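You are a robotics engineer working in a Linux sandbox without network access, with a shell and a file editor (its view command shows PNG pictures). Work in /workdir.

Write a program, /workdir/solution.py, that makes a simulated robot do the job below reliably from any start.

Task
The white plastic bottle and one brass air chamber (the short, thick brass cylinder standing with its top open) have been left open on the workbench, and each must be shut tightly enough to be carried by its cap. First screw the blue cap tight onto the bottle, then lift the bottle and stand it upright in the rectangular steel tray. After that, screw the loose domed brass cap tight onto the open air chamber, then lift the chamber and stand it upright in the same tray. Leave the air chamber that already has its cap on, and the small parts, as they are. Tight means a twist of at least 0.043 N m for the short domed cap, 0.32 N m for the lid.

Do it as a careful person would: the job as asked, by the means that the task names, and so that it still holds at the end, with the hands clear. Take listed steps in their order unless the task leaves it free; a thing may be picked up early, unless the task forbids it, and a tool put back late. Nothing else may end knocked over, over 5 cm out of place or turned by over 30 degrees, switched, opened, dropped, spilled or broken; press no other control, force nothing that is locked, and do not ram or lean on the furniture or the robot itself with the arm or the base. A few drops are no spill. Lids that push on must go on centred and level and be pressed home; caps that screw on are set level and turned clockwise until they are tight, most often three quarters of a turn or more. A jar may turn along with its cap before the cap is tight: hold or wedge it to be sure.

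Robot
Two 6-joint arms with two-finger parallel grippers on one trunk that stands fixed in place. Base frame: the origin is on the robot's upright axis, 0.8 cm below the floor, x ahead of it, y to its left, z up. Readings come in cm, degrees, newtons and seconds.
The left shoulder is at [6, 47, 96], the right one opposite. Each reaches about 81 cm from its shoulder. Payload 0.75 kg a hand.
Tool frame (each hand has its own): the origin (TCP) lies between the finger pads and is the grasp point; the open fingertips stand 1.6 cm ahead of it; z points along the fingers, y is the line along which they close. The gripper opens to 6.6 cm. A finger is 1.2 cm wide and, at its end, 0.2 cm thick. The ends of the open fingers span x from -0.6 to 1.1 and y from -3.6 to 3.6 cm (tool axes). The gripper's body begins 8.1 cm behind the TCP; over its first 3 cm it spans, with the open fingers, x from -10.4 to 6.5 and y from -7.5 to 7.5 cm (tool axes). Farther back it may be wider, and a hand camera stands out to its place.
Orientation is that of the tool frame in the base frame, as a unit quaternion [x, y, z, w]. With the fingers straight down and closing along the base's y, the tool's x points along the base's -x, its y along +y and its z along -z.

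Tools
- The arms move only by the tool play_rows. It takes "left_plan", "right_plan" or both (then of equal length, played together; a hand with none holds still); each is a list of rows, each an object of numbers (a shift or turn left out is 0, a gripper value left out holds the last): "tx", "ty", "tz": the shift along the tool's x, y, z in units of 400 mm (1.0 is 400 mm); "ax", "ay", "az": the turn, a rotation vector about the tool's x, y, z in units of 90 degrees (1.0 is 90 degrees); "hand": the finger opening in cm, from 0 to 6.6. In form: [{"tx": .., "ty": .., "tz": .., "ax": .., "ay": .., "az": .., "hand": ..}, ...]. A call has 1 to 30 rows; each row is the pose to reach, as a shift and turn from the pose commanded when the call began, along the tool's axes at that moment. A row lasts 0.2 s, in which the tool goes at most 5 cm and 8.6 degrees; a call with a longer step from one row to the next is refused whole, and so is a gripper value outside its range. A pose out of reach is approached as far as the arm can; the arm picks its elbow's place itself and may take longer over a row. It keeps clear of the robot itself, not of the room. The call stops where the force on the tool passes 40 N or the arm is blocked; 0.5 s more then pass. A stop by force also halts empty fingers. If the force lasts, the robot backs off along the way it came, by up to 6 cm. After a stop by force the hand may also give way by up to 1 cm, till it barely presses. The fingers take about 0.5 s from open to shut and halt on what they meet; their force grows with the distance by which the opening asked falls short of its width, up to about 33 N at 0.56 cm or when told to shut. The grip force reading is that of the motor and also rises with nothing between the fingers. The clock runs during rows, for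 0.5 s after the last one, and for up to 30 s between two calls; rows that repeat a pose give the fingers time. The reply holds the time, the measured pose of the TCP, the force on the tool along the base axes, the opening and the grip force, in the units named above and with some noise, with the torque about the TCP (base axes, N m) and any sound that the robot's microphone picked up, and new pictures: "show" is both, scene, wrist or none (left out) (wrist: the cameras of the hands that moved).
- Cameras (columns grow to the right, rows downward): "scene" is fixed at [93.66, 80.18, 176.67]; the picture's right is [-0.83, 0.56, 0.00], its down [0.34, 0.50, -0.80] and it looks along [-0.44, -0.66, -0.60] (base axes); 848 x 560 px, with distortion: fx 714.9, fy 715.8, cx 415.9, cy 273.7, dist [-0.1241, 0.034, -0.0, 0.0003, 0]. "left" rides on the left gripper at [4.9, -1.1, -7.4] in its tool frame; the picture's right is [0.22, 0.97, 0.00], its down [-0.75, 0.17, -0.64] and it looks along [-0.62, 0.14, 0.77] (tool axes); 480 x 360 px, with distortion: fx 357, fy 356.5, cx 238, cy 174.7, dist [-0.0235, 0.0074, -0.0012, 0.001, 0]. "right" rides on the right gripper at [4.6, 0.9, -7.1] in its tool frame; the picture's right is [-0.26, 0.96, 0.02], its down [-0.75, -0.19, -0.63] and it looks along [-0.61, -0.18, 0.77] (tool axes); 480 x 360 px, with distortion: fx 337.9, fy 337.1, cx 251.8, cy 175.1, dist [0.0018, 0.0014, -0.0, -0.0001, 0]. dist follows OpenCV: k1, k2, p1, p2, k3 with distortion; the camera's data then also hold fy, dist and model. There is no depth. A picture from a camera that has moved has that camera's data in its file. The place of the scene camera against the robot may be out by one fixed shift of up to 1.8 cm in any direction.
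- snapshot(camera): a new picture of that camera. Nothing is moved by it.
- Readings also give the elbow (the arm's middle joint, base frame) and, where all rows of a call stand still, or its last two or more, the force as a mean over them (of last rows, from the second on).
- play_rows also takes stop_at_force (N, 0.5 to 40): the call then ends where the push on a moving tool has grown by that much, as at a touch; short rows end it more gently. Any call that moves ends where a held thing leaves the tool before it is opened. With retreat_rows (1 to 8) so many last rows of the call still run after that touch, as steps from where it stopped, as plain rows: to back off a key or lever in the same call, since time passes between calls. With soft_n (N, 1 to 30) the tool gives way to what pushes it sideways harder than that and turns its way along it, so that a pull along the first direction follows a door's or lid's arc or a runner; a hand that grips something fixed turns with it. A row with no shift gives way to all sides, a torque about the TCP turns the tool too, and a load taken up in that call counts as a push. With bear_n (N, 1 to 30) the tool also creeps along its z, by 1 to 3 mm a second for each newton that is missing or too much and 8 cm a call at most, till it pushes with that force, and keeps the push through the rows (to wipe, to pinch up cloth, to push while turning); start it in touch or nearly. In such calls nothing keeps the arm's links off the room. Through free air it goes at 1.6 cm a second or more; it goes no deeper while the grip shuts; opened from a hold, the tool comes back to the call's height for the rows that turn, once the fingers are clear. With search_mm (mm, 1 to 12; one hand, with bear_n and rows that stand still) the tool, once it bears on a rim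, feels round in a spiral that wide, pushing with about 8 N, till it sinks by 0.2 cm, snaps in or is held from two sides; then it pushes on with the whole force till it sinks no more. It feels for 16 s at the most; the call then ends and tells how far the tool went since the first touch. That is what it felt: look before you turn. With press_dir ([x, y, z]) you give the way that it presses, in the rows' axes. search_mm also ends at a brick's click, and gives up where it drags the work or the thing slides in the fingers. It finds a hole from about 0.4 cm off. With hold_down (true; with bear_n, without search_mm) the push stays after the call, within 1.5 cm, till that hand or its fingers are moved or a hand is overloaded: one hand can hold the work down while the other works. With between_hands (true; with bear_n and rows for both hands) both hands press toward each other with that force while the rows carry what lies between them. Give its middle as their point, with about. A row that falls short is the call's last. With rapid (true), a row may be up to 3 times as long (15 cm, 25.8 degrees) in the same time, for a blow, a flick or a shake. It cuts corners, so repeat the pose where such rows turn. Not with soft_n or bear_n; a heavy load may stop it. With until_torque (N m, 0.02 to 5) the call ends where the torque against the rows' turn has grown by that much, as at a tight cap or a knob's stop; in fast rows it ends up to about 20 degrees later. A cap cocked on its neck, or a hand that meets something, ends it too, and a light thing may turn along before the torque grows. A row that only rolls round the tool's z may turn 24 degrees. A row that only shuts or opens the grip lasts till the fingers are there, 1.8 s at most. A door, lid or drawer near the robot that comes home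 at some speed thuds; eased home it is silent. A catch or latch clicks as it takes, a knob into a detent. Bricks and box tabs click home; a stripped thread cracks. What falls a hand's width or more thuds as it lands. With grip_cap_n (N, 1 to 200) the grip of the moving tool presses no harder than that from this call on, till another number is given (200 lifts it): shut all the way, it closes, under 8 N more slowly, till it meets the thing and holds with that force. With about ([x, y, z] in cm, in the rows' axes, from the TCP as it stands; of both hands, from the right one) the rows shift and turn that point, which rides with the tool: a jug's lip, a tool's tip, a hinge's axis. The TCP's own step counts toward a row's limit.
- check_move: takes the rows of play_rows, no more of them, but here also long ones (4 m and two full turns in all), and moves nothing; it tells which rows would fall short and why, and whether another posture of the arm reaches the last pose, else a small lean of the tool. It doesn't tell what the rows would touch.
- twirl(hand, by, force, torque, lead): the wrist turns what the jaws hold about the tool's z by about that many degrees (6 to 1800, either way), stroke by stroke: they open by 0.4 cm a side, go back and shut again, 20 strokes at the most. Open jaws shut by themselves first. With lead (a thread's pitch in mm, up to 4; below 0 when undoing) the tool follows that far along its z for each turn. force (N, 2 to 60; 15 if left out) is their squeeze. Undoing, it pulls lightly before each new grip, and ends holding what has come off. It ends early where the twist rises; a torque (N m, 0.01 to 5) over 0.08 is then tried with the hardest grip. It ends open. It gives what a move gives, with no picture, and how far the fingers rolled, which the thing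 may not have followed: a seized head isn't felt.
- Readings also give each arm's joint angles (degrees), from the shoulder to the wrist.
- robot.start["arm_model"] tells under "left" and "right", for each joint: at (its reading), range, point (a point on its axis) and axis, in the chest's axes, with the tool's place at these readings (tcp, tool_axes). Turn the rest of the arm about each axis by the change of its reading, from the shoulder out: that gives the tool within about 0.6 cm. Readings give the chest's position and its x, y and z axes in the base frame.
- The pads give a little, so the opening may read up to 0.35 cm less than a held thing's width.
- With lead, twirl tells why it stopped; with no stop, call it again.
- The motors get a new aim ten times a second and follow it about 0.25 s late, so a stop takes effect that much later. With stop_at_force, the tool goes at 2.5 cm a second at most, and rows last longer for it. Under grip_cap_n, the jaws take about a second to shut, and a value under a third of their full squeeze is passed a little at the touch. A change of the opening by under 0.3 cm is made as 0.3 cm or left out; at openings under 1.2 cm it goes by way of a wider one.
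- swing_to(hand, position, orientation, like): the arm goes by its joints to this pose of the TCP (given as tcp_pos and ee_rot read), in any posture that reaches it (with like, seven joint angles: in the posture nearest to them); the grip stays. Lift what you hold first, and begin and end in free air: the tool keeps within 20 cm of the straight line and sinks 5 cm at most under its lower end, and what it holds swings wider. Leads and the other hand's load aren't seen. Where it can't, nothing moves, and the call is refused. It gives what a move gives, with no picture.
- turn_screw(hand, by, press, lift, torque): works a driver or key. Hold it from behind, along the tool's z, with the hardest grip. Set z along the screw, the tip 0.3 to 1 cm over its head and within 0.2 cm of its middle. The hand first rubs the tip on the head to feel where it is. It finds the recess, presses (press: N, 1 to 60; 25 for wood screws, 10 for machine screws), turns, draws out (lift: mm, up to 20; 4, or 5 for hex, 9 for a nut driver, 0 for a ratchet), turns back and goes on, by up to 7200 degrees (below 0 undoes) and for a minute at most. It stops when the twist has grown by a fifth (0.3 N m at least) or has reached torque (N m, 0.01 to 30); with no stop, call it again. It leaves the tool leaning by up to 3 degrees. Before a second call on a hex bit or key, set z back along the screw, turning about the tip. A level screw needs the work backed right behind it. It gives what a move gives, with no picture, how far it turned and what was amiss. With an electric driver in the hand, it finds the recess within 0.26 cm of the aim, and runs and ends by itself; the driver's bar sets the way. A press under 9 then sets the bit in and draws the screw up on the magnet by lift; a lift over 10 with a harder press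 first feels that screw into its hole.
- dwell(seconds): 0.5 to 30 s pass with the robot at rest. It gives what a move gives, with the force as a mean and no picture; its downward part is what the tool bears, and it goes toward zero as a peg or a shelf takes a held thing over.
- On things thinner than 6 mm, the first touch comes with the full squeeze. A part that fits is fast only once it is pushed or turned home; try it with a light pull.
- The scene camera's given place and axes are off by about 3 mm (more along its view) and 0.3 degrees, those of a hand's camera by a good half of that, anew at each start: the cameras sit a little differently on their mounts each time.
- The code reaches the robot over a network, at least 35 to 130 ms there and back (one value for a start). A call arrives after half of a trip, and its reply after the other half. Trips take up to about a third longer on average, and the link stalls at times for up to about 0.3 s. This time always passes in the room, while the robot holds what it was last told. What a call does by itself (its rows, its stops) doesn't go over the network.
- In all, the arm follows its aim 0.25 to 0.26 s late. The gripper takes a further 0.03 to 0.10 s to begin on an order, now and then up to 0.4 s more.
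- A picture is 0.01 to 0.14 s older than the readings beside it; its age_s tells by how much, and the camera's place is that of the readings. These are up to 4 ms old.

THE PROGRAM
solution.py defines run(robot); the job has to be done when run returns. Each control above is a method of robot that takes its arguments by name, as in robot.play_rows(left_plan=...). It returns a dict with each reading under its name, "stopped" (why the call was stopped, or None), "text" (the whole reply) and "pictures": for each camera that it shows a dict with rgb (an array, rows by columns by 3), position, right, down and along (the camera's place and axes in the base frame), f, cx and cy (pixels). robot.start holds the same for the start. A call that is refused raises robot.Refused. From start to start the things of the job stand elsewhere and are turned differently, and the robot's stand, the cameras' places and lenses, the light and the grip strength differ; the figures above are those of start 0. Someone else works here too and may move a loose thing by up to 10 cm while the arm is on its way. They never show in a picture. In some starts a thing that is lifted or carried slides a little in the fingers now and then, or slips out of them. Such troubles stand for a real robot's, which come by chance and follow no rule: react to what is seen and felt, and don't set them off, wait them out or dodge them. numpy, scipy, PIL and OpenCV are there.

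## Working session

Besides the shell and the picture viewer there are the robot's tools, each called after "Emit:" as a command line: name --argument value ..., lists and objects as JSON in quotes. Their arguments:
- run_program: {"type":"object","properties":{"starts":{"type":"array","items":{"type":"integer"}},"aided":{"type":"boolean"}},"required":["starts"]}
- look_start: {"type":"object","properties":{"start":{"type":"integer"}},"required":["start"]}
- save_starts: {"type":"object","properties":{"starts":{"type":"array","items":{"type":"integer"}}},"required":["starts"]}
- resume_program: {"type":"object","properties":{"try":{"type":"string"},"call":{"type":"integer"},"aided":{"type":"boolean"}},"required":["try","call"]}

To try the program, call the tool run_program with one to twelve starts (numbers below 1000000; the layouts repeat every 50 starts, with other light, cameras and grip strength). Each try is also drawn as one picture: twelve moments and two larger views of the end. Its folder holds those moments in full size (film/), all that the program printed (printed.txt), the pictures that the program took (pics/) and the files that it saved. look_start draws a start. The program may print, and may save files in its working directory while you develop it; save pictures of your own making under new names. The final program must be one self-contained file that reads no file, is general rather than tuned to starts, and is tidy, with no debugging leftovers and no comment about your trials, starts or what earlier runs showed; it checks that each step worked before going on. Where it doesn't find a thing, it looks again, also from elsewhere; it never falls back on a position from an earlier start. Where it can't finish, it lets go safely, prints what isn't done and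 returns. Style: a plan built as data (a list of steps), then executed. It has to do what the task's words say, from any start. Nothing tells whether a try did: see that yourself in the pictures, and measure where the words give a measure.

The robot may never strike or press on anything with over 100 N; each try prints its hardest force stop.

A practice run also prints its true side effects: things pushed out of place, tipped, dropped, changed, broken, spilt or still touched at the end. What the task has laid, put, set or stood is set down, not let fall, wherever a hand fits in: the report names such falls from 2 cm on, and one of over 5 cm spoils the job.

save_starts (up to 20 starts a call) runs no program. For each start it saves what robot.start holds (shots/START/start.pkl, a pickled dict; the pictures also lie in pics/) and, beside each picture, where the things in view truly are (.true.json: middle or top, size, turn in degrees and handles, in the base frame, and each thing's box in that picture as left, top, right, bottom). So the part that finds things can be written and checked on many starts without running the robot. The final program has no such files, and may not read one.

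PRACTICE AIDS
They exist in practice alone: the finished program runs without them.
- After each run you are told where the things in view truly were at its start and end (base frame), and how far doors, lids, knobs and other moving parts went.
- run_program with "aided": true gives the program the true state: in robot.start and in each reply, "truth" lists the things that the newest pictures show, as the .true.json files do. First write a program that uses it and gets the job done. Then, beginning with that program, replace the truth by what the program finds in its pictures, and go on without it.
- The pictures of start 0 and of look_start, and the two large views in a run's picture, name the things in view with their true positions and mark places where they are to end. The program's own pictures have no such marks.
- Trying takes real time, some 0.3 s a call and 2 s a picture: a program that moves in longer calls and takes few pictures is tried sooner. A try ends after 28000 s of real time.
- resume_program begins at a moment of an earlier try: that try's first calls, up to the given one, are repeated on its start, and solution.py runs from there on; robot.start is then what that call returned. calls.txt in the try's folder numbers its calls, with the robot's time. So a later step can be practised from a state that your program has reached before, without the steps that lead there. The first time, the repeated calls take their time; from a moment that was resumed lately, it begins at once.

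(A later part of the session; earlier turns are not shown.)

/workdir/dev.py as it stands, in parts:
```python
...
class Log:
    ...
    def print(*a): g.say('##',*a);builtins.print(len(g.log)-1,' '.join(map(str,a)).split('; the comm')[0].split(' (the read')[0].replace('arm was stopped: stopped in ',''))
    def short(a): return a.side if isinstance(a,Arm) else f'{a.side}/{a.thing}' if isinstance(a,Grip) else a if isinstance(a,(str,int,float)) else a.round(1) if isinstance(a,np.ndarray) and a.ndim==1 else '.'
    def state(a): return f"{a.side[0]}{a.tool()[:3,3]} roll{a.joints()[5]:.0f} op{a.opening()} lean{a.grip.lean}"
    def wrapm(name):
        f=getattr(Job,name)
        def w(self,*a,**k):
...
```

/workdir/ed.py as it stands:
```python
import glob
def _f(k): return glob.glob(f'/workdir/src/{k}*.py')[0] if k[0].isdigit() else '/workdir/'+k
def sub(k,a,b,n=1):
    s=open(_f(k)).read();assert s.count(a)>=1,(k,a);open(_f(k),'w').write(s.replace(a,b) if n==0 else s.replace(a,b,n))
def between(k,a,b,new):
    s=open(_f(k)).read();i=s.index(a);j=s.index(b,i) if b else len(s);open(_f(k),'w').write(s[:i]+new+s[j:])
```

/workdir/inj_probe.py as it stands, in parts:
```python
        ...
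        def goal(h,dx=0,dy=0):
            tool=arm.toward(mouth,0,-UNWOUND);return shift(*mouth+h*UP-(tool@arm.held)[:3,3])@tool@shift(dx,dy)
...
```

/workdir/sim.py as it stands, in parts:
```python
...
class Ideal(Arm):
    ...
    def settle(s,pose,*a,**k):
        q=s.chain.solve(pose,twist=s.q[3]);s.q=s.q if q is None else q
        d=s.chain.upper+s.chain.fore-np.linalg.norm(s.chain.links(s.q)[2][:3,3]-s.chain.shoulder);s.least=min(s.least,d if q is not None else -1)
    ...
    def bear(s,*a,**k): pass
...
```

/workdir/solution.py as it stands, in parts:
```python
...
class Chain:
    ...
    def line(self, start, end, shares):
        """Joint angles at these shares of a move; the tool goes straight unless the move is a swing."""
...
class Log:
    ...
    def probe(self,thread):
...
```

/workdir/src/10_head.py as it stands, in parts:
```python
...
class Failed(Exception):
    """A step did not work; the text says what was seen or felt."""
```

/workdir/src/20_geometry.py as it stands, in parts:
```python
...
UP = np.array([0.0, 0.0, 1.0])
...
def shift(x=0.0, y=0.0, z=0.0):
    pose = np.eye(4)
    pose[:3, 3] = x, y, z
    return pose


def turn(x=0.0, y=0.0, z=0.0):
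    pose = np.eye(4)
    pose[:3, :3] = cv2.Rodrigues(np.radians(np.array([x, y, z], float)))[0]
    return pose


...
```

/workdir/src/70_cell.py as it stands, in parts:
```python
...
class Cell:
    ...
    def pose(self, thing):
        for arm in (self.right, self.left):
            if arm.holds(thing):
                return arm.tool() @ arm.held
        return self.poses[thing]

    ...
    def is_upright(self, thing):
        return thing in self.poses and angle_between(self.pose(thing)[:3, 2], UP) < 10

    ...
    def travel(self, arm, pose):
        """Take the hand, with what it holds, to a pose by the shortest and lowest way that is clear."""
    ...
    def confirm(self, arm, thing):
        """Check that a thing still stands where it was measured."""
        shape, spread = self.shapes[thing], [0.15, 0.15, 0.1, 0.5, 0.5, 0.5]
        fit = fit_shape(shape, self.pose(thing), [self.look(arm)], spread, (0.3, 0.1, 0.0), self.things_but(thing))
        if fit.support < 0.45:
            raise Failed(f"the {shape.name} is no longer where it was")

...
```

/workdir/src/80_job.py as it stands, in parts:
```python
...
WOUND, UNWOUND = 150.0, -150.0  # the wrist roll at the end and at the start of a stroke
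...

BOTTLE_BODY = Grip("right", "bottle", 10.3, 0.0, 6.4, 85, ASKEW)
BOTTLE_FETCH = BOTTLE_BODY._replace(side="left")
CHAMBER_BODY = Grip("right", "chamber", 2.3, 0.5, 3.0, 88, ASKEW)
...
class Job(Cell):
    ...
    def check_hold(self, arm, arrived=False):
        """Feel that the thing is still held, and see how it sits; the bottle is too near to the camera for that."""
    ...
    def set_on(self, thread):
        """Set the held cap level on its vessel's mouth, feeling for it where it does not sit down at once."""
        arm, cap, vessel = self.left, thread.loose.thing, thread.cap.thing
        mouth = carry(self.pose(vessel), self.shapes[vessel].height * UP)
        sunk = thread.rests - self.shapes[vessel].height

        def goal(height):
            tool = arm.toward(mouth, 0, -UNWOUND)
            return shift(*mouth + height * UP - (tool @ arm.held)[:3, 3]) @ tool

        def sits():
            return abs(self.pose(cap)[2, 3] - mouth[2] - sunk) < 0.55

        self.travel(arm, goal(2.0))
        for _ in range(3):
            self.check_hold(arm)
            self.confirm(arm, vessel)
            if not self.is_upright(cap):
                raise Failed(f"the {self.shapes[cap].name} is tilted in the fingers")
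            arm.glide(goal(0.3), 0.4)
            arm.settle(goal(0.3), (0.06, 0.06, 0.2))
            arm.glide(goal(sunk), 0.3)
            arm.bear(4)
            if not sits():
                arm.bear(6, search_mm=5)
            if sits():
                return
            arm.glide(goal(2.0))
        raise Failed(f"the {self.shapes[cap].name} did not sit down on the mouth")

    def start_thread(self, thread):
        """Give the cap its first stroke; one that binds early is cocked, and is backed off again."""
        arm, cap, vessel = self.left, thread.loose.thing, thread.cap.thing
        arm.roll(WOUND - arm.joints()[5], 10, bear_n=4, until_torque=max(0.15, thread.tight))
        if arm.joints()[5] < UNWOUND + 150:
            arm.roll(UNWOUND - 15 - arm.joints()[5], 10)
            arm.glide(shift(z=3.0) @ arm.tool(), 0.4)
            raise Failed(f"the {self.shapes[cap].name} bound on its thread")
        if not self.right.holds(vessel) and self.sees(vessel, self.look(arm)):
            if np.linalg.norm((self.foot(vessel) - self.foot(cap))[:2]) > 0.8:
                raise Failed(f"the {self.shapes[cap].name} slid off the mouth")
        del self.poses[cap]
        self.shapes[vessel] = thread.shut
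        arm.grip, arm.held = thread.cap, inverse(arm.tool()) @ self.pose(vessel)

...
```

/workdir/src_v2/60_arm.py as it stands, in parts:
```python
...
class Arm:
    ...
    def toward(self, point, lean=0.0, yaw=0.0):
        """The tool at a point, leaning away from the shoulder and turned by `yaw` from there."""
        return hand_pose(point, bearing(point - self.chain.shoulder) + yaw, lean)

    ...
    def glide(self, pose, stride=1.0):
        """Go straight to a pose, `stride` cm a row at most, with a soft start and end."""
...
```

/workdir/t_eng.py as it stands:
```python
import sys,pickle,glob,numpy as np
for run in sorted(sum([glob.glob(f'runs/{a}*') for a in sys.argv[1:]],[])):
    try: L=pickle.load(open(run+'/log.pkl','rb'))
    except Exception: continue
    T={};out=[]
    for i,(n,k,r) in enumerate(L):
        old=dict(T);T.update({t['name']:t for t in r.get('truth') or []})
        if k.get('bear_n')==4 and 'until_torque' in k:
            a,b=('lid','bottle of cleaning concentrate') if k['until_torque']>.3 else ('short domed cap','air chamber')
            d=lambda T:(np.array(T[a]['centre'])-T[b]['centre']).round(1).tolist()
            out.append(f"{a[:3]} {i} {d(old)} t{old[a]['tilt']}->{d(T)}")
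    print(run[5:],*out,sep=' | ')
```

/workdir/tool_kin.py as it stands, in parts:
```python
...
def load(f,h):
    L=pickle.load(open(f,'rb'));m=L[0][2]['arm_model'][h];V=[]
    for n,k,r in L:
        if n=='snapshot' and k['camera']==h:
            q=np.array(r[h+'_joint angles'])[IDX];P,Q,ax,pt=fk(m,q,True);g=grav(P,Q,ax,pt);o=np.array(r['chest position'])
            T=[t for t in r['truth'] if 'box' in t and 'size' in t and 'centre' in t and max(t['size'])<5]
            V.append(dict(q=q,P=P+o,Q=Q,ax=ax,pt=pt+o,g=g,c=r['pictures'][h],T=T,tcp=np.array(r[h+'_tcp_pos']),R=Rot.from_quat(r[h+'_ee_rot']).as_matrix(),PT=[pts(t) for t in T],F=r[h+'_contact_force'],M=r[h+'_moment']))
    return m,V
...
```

Emit:
run_program --starts '[15,16,29,120,24]' --aided true

```text
start 15: the program ran to its end; ended at 312 s after 278 calls; force stops 0; side effects: concentrate is still touched; concentrate/cap is still touched; picture: runs/035_start15/film.png
truly, at the start (base frame, cm): bottle of cleaning concentrate middle [27.1, 8.2, 96.1], turned 96.0 degrees; parts tray top [40.1, -9.9, 88.1], turned 31.0 degrees; air chamber middle [41.7, 28.1, 89.8], turned 64.0 degrees; short domed cap middle [37.6, 36.1, 89.7], turned -86.0 degrees; lid middle [35.6, 21.0, 88.5], turned -86.0 degrees; threaded pipe nipple middle [52.4, 21.8, 88.4], turned -73.0 degrees; hand pump middle [60.7, -40.5, 100.1], slid to -0.0 (shut 0.0, open 4.0); threaded pipe nipple middle [52.9, 20.7, 88.4], turned -73.0 degrees; threaded pipe nipple middle [53.6, 19.6, 88.4], turned -73.0 degrees; threaded pipe nipple middle [56.4, 23.8, 88.4], turned -69.0 degrees; lid of the wax tin middle [56.3, -49.8, 89.7], turned -86.0 degrees; clamp ram middle [61.0, -30.5, 104.7], slid to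 0.0 (shut 0.0, open 3.2); threaded pipe nipple middle [54.0, 18.2, 88.4], turned -77.0 degrees; threaded pipe nipple middle [57.3, 22.5, 88.4], turned -77.0 degrees; threaded pipe nipple middle [54.2, 16.9, 88.4], turned -77.0 degrees; tin of wax middle [56.3, -49.8, 88.8], turned -86.0 degrees
truly, at the end (base frame, cm): bottle of cleaning concentrate middle [27.2, 8.2, 96.2], turned 96.0 degrees; parts tray top [40.1, -9.9, 88.1], turned 31.0 degrees; air chamber middle [41.7, 28.1, 89.8], turned 64.0 degrees; lid middle [27.2, 8.0, 105.4], turned 41.0 degrees; steel parts tray middle [40.1, -9.9, 88.8], turned 31.0 degrees; knurled ring nut middle [53.8, 5.8, 88.1], turned -108.0 degrees; threaded pipe nipple middle [54.2, 16.9, 88.4], turned -77.0 degrees; threaded pipe nipple middle [55.1, 14.5, 88.4], turned -76.0 degrees; threaded pipe nipple middle [52.9, 20.7, 88.4], turned -73.0 degrees; threaded pipe nipple middle [54.0, 18.2, 88.4], turned -77.0 degrees; threaded pipe nipple middle [52.4, 21.8, 88.4], turned -73.0 degrees; threaded pipe nipple middle [55.4, 13.2, 88.4], turned -76.0 degrees; threaded pipe nipple middle [54.8, 15.7, 88.4], turned -76.0 degrees; threaded pipe nipple middle [53.6, 19.6, 88.4], turned -73.0 degrees; threaded pipe nipple middle [56.2, 12.1, 88.4], turned -76.0 degrees; short domed cap middle [37.6, 36.1, 89.7], turned -86.0 degrees
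truly, parts that move: hand pump slides from 0 (shut) to 40 (open) mm: -0 at the start, -0 to -0 on the way, -0 at the end; clamp ram slides from 0 (shut) to 32 (open) mm: 0 at the start, 0 to 0 on the way, 0 at the end; clamp lever turns from 0 (shut) to 90 (open) degrees: 0 at the start, 0 to 0 on the way, 0 at the end; sealing pad slides from 0 (shut) to 13 (open) mm: -0 at the start, -0 to -0 on the way, -0 at the end; gauge needle turns from 0 (shut) to 275 (open) degrees: -0 at the start, -0 to -0 on the way, -0 at the end; vent button slides from 0 (shut) to 4 (open) mm: -0 at the start, -0 to -0 on the way, -0 at the end; brass wire wheel turns from 0 (shut) to 360 (open) degrees: 0 at the start, 0 to 0 on the way, 0 at the end
278 probed
278 not done: set the blue cap on the bottle; screw the blue cap tight; stand the bottle in the tray; set the domed cap on the air chamber; screw the domed cap tight; stand the air chamber in the tray

start 16: the program ran to its end; ended at 360 s after 278 calls; force stops 0; side effects: concentrate is still touched; concentrate/cap is still touched; picture: runs/035_start16/film.png
truly, at the start (base frame, cm): bottle of cleaning concentrate middle [38.4, -6.2, 95.9], turned 149.0 degrees; parts tray top [41.4, -25.4, 87.9], turned 74.0 degrees; air chamber middle [52.1, 22.5, 89.6], turned 22.0 degrees; lid middle [41.9, 15.7, 88.3], turned -93.0 degrees; short domed cap middle [45.8, 30.5, 89.5], turned -93.0 degrees; steel parts tray middle [41.4, -25.4, 88.6], turned 74.0 degrees; threaded pipe nipple middle [58.6, 14.5, 88.1], turned -80.0 degrees; threaded pipe nipple middle [59.0, 13.2, 88.1], turned -80.0 degrees; threaded pipe nipple middle [59.6, 12.0, 88.1], turned -80.0 degrees; threaded pipe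 nipple middle [59.8, 10.6, 88.1], turned -84.0 degrees; threaded pipe nipple middle [59.8, 9.3, 88.1], turned -84.0 degrees; threaded pipe nipple middle [60.3, 8.1, 88.1], turned -83.0 degrees; threaded pipe nipple middle [60.4, 6.8, 88.1], turned -84.0 degrees; threaded pipe nipple middle [60.5, 5.5, 88.1], turned -83.0 degrees; threaded pipe nipple middle [62.9, 15.9, 88.1], turned -76.0 degrees; threaded pipe nipple middle [63.6, 14.5, 88.1], turned -84.0 degrees
truly, at the end (base frame, cm): bottle of cleaning concentrate middle [37.1, 15.6, 95.9], turned 146.0 degrees; parts tray top [41.4, -25.4, 87.9], turned 74.0 degrees; air chamber middle [52.1, 22.5, 89.6], turned 22.0 degrees; lid middle [37.2, 15.5, 105.0], turned 54.0 degrees; short domed cap middle [45.8, 30.5, 89.5], turned -93.0 degrees; threaded pipe nipple middle [58.6, 14.5, 88.1], turned -80.0 degrees; threaded pipe nipple middle [59.0, 13.2, 88.1], turned -80.0 degrees; threaded pipe nipple middle [59.6, 12.0, 88.1], turned -80.0 degrees; threaded pipe nipple middle [59.8, 10.6, 88.1], turned -84.0 degrees; threaded pipe nipple middle [59.8, 9.3, 88.1], turned -84.0 degrees; threaded pipe nipple middle [60.3, 8.1, 88.1], turned -83.0 degrees; threaded pipe nipple middle [60.4, 6.8, 88.1], turned -84.0 degrees; threaded pipe nipple middle [60.5, 5.5, 88.1], turned -83.0 degrees; threaded pipe nipple middle [62.9, 15.9, 88.1], turned -76.0 degrees; threaded pipe nipple middle [61.2, 4.3, 88.1], turned -83.0 degrees; threaded pipe nipple middle [63.6, 14.5, 88.1], turned -84.0 degrees
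truly, parts that move: clamp lever turns from 0 (shut) to 90 (open) degrees: 0 at the start, 0 to 0 on the way, 0 at the end; clamp ram slides from 0 (shut) to 32 (open) mm: 0 at the start, 0 to 0 on the way, 0 at the end; hand pump slides from 0 (shut) to 40 (open) mm: -0 at the start, -0 to -0 on the way, -0 at the end; sealing pad slides from 0 (shut) to 13 (open) mm: -0 at the start, -0 to -0 on the way, -0 at the end; vent button slides from 0 (shut) to 4 (open) mm: -0 at the start, -0 to -0 on the way, -0 at the end; gauge needle turns from 0 (shut) to 275 (open) degrees: -0 at the start, -0 to -0 on the way, -0 at the end
278 probed
278 not done: set the blue cap on the bottle; screw the blue cap tight; stand the bottle in the tray; set the domed cap on the air chamber; screw the domed cap tight; stand the air chamber in the tray

start 29: the program ran to its end; ended at 362 s after 294 calls; force stops 0; side effects: concentrate is still touched; concentrate/cap is still touched; chamber was dragged, not carried; picture: runs/035_start29/film.png
truly, at the start (base frame, cm): bottle of cleaning concentrate middle [32.7, -0.3, 96.8], turned 150.0 degrees; parts tray top [41.0, -23.4, 88.8], turned 36.0 degrees; air chamber middle [51.1, 23.2, 90.5], turned 20.0 degrees; lid middle [38.8, 12.2, 89.2], turned -89.0 degrees; short domed cap middle [41.6, 27.3, 90.4], turned -89.0 degrees; clamp ram middle [61.7, -40.4, 105.4], slid to 0.0 (shut 0.0, open 3.2); hand pump middle [60.9, -50.4, 100.7], slid to -0.0 (shut 0.0, open 4.0); clamp lever middle [63.7, -38.1, 109.4], turned to 0.0 degrees (shut 0.0, open 90.0); sealing pad middle [61.7, -40.4, 98.7], slid to -0.0 (shut 0.0, open 1.3); steel parts tray middle [41.0, -23.4, 89.5], turned 36.0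 degrees; lid of the wax tin middle [56.0, -59.5, 90.4], turned -89.0 degrees; vent button middle [59.8, -45.9, 91.6], slid to -0.0 (shut 0.0, open 0.4); tin of wax middle [56.0, -59.5, 89.5], turned -89.0 degrees; threaded pipe nipple middle [55.6, 12.3, 89.0], turned -76.0 degrees; threaded pipe nipple middle [56.1, 11.1, 89.0], turned -76.0 degrees; threaded pipe nipple middle [56.7, 9.9, 89.0], turned -76.0 degrees
truly, at the end (base frame, cm): bottle of cleaning concentrate middle [35.0, 13.4, 96.8], turned 154.0 degrees; parts tray top [41.0, -23.4, 88.8], turned 36.0 degrees; air chamber middle [54.6, 28.8, 90.5], turned 18.0 degrees; lid middle [35.2, 13.4, 106.3], turned 179.0 degrees; short domed cap middle [41.6, 27.3, 90.4], turned -89.0 degrees; threaded pipe nipple middle [55.6, 12.3, 89.0], turned -76.0 degrees; threaded pipe nipple middle [56.1, 11.1, 89.0], turned -76.0 degrees; threaded pipe nipple middle [56.7, 9.9, 89.0], turned -76.0 degrees; threaded pipe nipple middle [57.1, 8.5, 89.0], turned -80.0 degrees; threaded pipe nipple middle [57.2, 7.2, 89.0], turned -80.0 degrees; threaded pipe nipple middle [57.8, 6.0, 89.0], turned -78.0 degrees; threaded pipe nipple middle [58.0, 4.8, 89.0], turned -79.0 degrees; threaded pipe nipple middle [59.7, 14.0, 89.0], turned -72.0 degrees; threaded pipe nipple middle [58.2, 3.5, 89.0], turned -78.0 degrees; threaded pipe nipple middle [60.6, 12.7, 89.0], turned -79.0 degrees; threaded pipe nipple middle [61.0, 11.5, 89.0], turned -80.0 degrees
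truly, parts that move: clamp ram slides from 0 (shut) to 32 (open) mm: 0 at the start, 0 to 0 on the way, 0 at the end; hand pump slides from 0 (shut) to 40 (open) mm: -0 at the start, -0 to -0 on the way, -0 at the end; clamp lever turns from 0 (shut) to 90 (open) degrees: 0 at the start, 0 to 0 on the way, 0 at the end; sealing pad slides from 0 (shut) to 13 (open) mm: -0 at the start, -0 to -0 on the way, -0 at the end; vent button slides from 0 (shut) to 4 (open) mm: -0 at the start, -0 to -0 on the way, -0 at the end; gauge needle turns from 0 (shut) to 275 (open) degrees: -0 at the start, -0 to -0 on the way, -0 at the end; cleaner timer turns from 0 (shut) to 270 (open) degrees: 0 at the start, 0 to 0 on the way, 0 at the end
294 probed
294 not done: set the blue cap on the bottle; screw the blue cap tight; stand the bottle in the tray; set the domed cap on the air chamber; screw the domed cap tight; stand the air chamber in the tray

start 120: the program ran to its end; ended at 336 s after 257 calls; force stops 0; side effects: concentrate is still touched; concentrate/cap is still touched; picture: runs/035_start120/film.png
truly, at the start (base frame, cm): bottle of cleaning concentrate middle [29.0, -17.0, 95.7], turned -109.0 degrees; parts tray top [37.0, -35.2, 87.7], turned -57.0 degrees; air chamber middle [49.3, 4.1, 89.4], turned 0.0 degrees; parts scale tare button middle [34.7, 60.8, 89.2], slid to -0.0 (shut 0.0, open 0.2); steel parts tray middle [37.0, -35.2, 88.4], turned -57.0 degrees; lid middle [38.1, 1.0, 88.1], turned -93.0 degrees; parts scale middle [43.6, 65.8, 88.2], turned -93.0 degrees; knurled ring nut middle [55.4, -15.9, 87.6], turned -140.0 degrees; threaded pipe nipple middle [56.8, -9.1, 87.9], turned -83.0 degrees; threaded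 pipe nipple middle [57.5, -10.3, 87.9], turned -83.0 degrees; threaded pipe nipple middle [56.6, -7.8, 87.9], turned -83.0 degrees; threaded pipe nipple middle [56.5, -6.5, 87.9], turned -83.0 degrees; threaded pipe nipple middle [56.0, -5.3, 87.9], turned -84.0 degrees; threaded pipe nipple middle [56.0, -4.0, 87.9], turned -84.0 degrees; knurled ring nut middle [59.5, -15.6, 87.6], turned -100.0 degrees; wire basket middle [59.3, 37.9, 91.9], turned -93.0 degrees
truly, at the end (base frame, cm): bottle of cleaning concentrate middle [34.0, 11.6, 95.7], turned -97.0 degrees; parts tray top [37.0, -35.2, 87.7], turned -57.0 degrees; air chamber middle [49.3, 4.1, 89.4], turned 0.0 degrees; lid middle [33.9, 11.2, 104.9], turned 68.0 degrees; short domed cap middle [41.9, 15.8, 89.2], turned -93.0 degrees; threaded pipe nipple middle [54.8, -0.2, 87.9], turned -80.0 degrees; threaded pipe nipple middle [55.2, -1.4, 87.9], turned -80.0 degrees; threaded pipe nipple middle [55.8, -2.6, 87.9], turned -80.0 degrees; threaded pipe nipple middle [56.0, -4.0, 87.9], turned -84.0 degrees; threaded pipe nipple middle [59.0, 1.3, 87.9], turned -76.0 degrees; threaded pipe nipple middle [56.0, -5.3, 87.9], turned -84.0 degrees; threaded pipe nipple middle [59.8, -0.1, 87.9], turned -83.0 degrees; threaded pipe nipple middle [56.5, -6.5, 87.9], turned -83.0 degrees; threaded pipe nipple middle [60.1, -1.4, 87.9], turned -84.0 degrees; threaded pipe nipple middle [56.6, -7.8, 87.9], turned -83.0 degrees; threaded pipe nipple middle [60.3, -2.6, 87.9], turned -84.0 degrees
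truly, parts that move: parts scale tare button slides from 0 (shut) to 2 (open) mm: -0 at the start, -0 to -0 on the way, -0 at the end; clamp ram slides from 0 (shut) to 32 (open) mm: 0 at the start, 0 to 0 on the way, 0 at the end; clamp lever turns from 0 (shut) to 90 (open) degrees: 0 at the start, 0 to 0 on the way, 0 at the end; cleaner timer turns from 0 (shut) to 270 (open) degrees: 0 at the start, 0 to 0 on the way, 0 at the end; sealing pad slides from 0 (shut) to 13 (open) mm: -0 at the start, -0 to -0 on the way, -0 at the end; hand pump slides from 0 (shut) to 40 (open) mm: -0 at the start, -0 to -0 on the way, -0 at the end
257 probed
257 not done: set the blue cap on the bottle; screw the blue cap tight; stand the bottle in the tray; set the domed cap on the air chamber; screw the domed cap tight; stand the air chamber in the tray

start 24: the program ran to its end; ended at 354 s after 274 calls; force stops 0; side effects: concentrate is still touched; concentrate/cap is still touched; picture: runs/035_start24/film.png
truly, at the start (base frame, cm): bottle of cleaning concentrate middle [38.7, 11.6, 95.8], turned -83.0 degrees; parts tray top [45.2, -15.2, 87.8], turned 45.0 degrees; air chamber middle [40.9, 28.1, 89.5], turned 163.0 degrees; lid middle [37.0, 18.2, 88.2], turned -87.0 degrees; short domed cap middle [39.3, 33.4, 89.3], turned -87.0 degrees; hand pump middle [61.2, -43.6, 99.7], slid to -0.0 (shut 0.0, open 4.0); threaded pipe nipple middle [53.8, 18.8, 88.0], turned -74.0 degrees; clamp ram middle [61.7, -33.6, 104.4], slid to 0.0 (shut 0.0, open 3.2); threaded pipe nipple middle [54.4, 17.7, 88.0], turned -74.0 degrees; threaded pipe nipple middle [55.0, 16.5, 88.0], turned -74.0 degrees; threaded pipe nipple middle [55.4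, 15.2, 88.0], turned -78.0 degrees; threaded pipe nipple middle [55.5, 13.9, 88.0], turned -78.0 degrees; lid of the wax tin middle [56.6, -52.9, 89.3], turned -87.0 degrees; clamp lever middle [63.6, -31.2, 108.4], turned to 0.0 degrees (shut 0.0, open 90.0); threaded pipe nipple middle [56.2, 12.7, 88.0], turned -76.0 degrees; tin of wax middle [56.6, -52.9, 88.5], turned -87.0 degrees
truly, at the end (base frame, cm): bottle of cleaning concentrate middle [33.5, 11.7, 95.8], turned -80.0 degrees; parts tray top [45.2, -15.2, 87.8], turned 45.0 degrees; air chamber middle [40.9, 28.1, 89.5], turned 163.0 degrees; lid middle [33.5, 11.5, 105.0], turned 53.0 degrees; threaded pipe nipple middle [53.8, 18.8, 88.0], turned -74.0 degrees; threaded pipe nipple middle [54.4, 17.7, 88.0], turned -74.0 degrees; short domed cap middle [39.3, 33.4, 89.3], turned -87.0 degrees; threaded pipe nipple middle [55.0, 16.5, 88.0], turned -74.0 degrees; threaded pipe nipple middle [55.5, 13.9, 88.0], turned -78.0 degrees; threaded pipe nipple middle [55.4, 15.2, 88.0], turned -78.0 degrees; threaded pipe nipple middle [56.2, 12.7, 88.0], turned -76.0 degrees; threaded pipe nipple middle [56.4, 11.4, 88.0], turned -77.0 degrees; threaded pipe nipple middle [56.7, 10.2, 88.0], turned -76.0 degrees; threaded pipe nipple middle [57.5, 9.1, 88.0], turned -77.0 degrees; knurled ring nut middle [57.6, 3.5, 87.8], turned -53.0 degrees; threaded pipe nipple middle [57.9, 20.7, 88.0], turned -70.0 degrees
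truly, parts that move: hand pump slides from 0 (shut) to 40 (open) mm: -0 at the start, -0 to -0 on the way, -0 at the end; clamp ram slides from 0 (shut) to 32 (open) mm: 0 at the start, 0 to 0 on the way, 0 at the end; clamp lever turns from 0 (shut) to 90 (open) degrees: 0 at the start, 0 to 0 on the way, 0 at the end; sealing pad slides from 0 (shut) to 13 (open) mm: -0 at the start, -0 to -0 on the way, -0 at the end; vent button slides from 0 (shut) to 4 (open) mm: -0 at the start, -0 to -0 on the way, -0 at the end; gauge needle turns from 0 (shut) to 275 (open) degrees: -0 at the start, -0 to -0 on the way, -0 at the end; parts scale tare button slides from 0 (shut) to 2 (open) mm: -0 at the start, -0 to -0 on the way, -0 at the end; cleaner timer turns from 0 (shut) to 270 (open) degrees: 0 at the start, 0 to 0 on the way, 0 at the end
274 probed
274 not done: set the blue cap on the bottle; screw the blue cap tight; stand the bottle in the tray; set the domed cap on the air chamber; screw the domed cap tight; stand the air chamber in the tray
```

```bash
cd /workdir && cat src/*.py dev.py > solution.py && export OMP_NUM_THREADS=1 && python - <<'E'
import numpy as np,cv2
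ims=[]
for s in (15,16,29,120,24):
    R=np.load(f'runs/035_start{s}/probe.npy');im=np.full((260,240,3),255,np.uint8);cv2.line(im,(120,0),(120,260),(200,200,200));cv2.line(im,(0,130),(240,130),(200,200,200));cv2.circle(im,(120,130),40,(200,200,200))
    for i,r in enumerate(R):
        p=(int(120+400*r[0]),int(130-400*r[1]));cv2.circle(im,p,8,(0,200,0) if r[5]>.2 else (0,200,255) if r[5]>-.1 else (120,120,255),-1);cv2.putText(im,str(i),(p[0]-7,p[1]+4),0,.35,(0,0,0))
    cv2.putText(im,str(s),(3,14),0,.5,(0,0,0));im[:,-1]=0;ims.append(im);print(s,R[:,5].round(1))
cv2.imwrite('v/probe.png',np.hstack(ims))
E
```

```text
15 [-0.3 -0.3 -0.3  0.6  0.6 -0.3 -0.3  0.6 -0.3 -0.3 -0.3 -0.3 -0.3  0.5
 -0.3  0.6 -0.4 -0.3 -0.3 -0.3 -0.3]
16 [ 0.7  0.7  0.4  0.7 -0.3 -0.3 -0.2 -0.3  0.7 -0.3 -0.3  0.7  0.7 -0.2
 -0.3 -0.3 -0.2 -0.3  0.7  0.1 -0.3]
29 [-0.3 -0.3 -0.3 -0.3 -0.3 -0.3 -0.3 -0.3  0.7 -0.3 -0.3 -0.3  0.7 -0.3
 -0.3 -0.3 -0.2 -0.3  0.6 -0.3  0.7]
120 [ 0.7  0.5  0.6 -0.3 -0.3  0.7 -0.3 -0.3 -0.3  0.7 -0.2 -0.3 -0.2  0.7
 -0.2 -0.3 -0.2 -0.2 -0.2 -0.2 -0.2]
24 [-0.3 -0.3 -0.3 -0.2  0.6 -0.3 -0.3  0.6 -0.2  0.2  0.6 -0.3 -0.3  0.6
 -0.3 -0.3 -0.3  0.6 -0.2  0.6 -0.2]
```

View /workdir/v/probe.png

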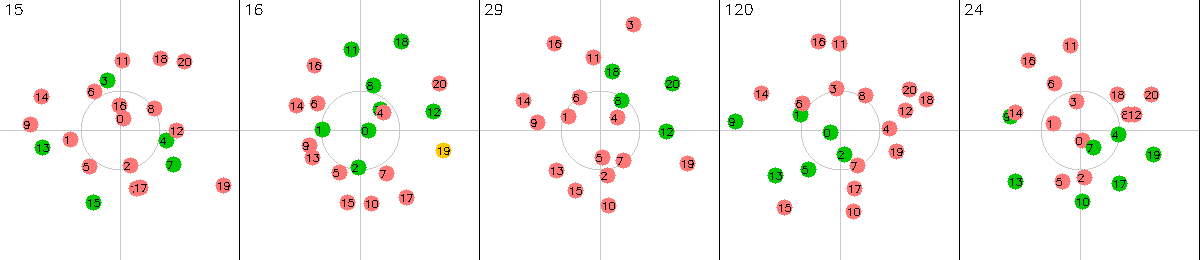

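```bash
cd /workdir && export OMP_NUM_THREADS=1 OPENBLAS_NUM_THREADS=1; python - <<'E'
from ed import *
between('80','        def goal(height):\n            tool = arm.toward(mouth','    def start_thread','''        def goal(height, aside=0.0):
            tool = arm.toward(mouth, 0, -UNWOUND)
            return shift(*mouth + height * UP + aside - (tool @ arm.held)[:3, 3]) @ tool

        def sits():
            return abs(self.pose(cap)[2, 3] - mouth[2] - sunk) < 0.55

        self.travel(arm, goal(2.0))
        self.confirm(arm, vessel)
        for number, aside in enumerate(DABS + DABS[:1] * 2):
            self.check_hold(arm)
            if not self.is_upright(cap):
                raise Failed(f"the {self.shapes[cap].name} is tilted in the fingers")
            arm.glide(goal(0.3, aside), 0.4)
            arm.settle(goal(0.3, aside), (0.06, 0.06, 0.2))
            arm.glide(goal(0.8 * sunk, aside), 0.3)
            if self.pose(cap)[2, 3] < mouth[2] + sunk + 0.9:
                arm.bear(4)
            elif number >= len(DABS):
                arm.bear(6, search_mm=5)
            if sits():
                return
            arm.glide(goal(1.5), 0.6)
        raise Failed(f"the {self.shapes[cap].name} did not sit down on the mouth")

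''')
sub('80','feeling for it where it does not sit down at once','dabbing round it where it does not sit down at once')
sub('80','\nBOTTLE_BODY = Grip','DABS = [0.0] + [0.14 * turn(z=135 * k)[:3, 0] for k in range(8)]  # where a cap is tried, from the mouth\'s middle\n\nBOTTLE_BODY = Grip')
E
awk 'length>120{print FILENAME": "FNR}' src/*.py; python t_eng.py 025 026 027 028 034 | sed 's/|.*| sho/ /; s/, /,/g'
```

```text
025_start11   186 [0.0,0.0,4.1] t0->[0.0,0.0,4.0]
025_start13   180 [0.0,0.0,4.1] t1->[0.0,0.0,4.0]
025_start15   160 [0.0,0.0,4.0] t0->[0.0,0.0,4.0]
025_start16   207 [0.0,0.0,4.1] t0->[-0.1,0.0,4.0]
025_start18   205 [0.0,0.0,4.1] t0->[-0.1,0.1,4.0]
025_start19   198 [0.0,0.0,4.1] t0->[-0.1,0.0,4.0]
026_start2   184 [-0.1,0.0,4.1] t0->[0.0,0.0,4.0]
026_start21   183 [0.0,0.0,4.1] t0->[0.0,0.0,4.0]
026_start24   188 [0.0,0.0,4.1] t1->[-0.2,0.0,4.0]
026_start25   206 [0.0,0.0,4.1] t0->[0.0,0.0,4.0]
026_start27   263 [0.0,0.0,4.1] t0->[0.0,0.0,4.0]
026_start4   197 [0.0,-0.1,4.1] t0->[0.0,0.0,4.0]
027_start28   217 [0.0,0.0,4.1] t0->[0.0,0.0,4.0]
027_start29   248 [0.0,0.0,4.1] t0->[0.0,0.0,4.0]
027_start30   235 [0.0,0.0,4.1] t0->[0.0,0.0,4.0]
027_start31   261 [0.0,0.0,4.0] t0->[0.0,0.0,4.0]
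027_start32   184 [0.1,0.0,4.1] t0->[0.0,0.0,4.0]
027_start33   214 [0.0,0.0,4.0] t0->[0.0,0.0,4.0]
028_start3   180 [-0.1,-0.1,4.1] t1->[0.0,0.0,4.0]
028_start34   193 [0.0,0.0,4.0] t0->[-0.1,0.0,4.0]
028_start55   256 [0.0,0.0,4.1] t0->[0.0,0.0,4.0]
028_start58   186 [0.0,0.0,4.1] t1->[0.0,0.0,4.0]
028_start59   192 [0.0,0.0,4.1] t0->[0.0,0.0,4.0]
028_start62
034_start120   339 [0.0,0.0,4.1] t1->[0.0,0.0,4.0]
034_start176
034_start56   199 [0.0,0.0,4.0] t0->[0.0,0.0,4.0]
034_start62   265 [0.0,0.0,4.1] t0->[0.0,0.0,4.0]
034_start68   356 [0.0,0.0,4.1] t0->[0.0,0.0,4.0]
```

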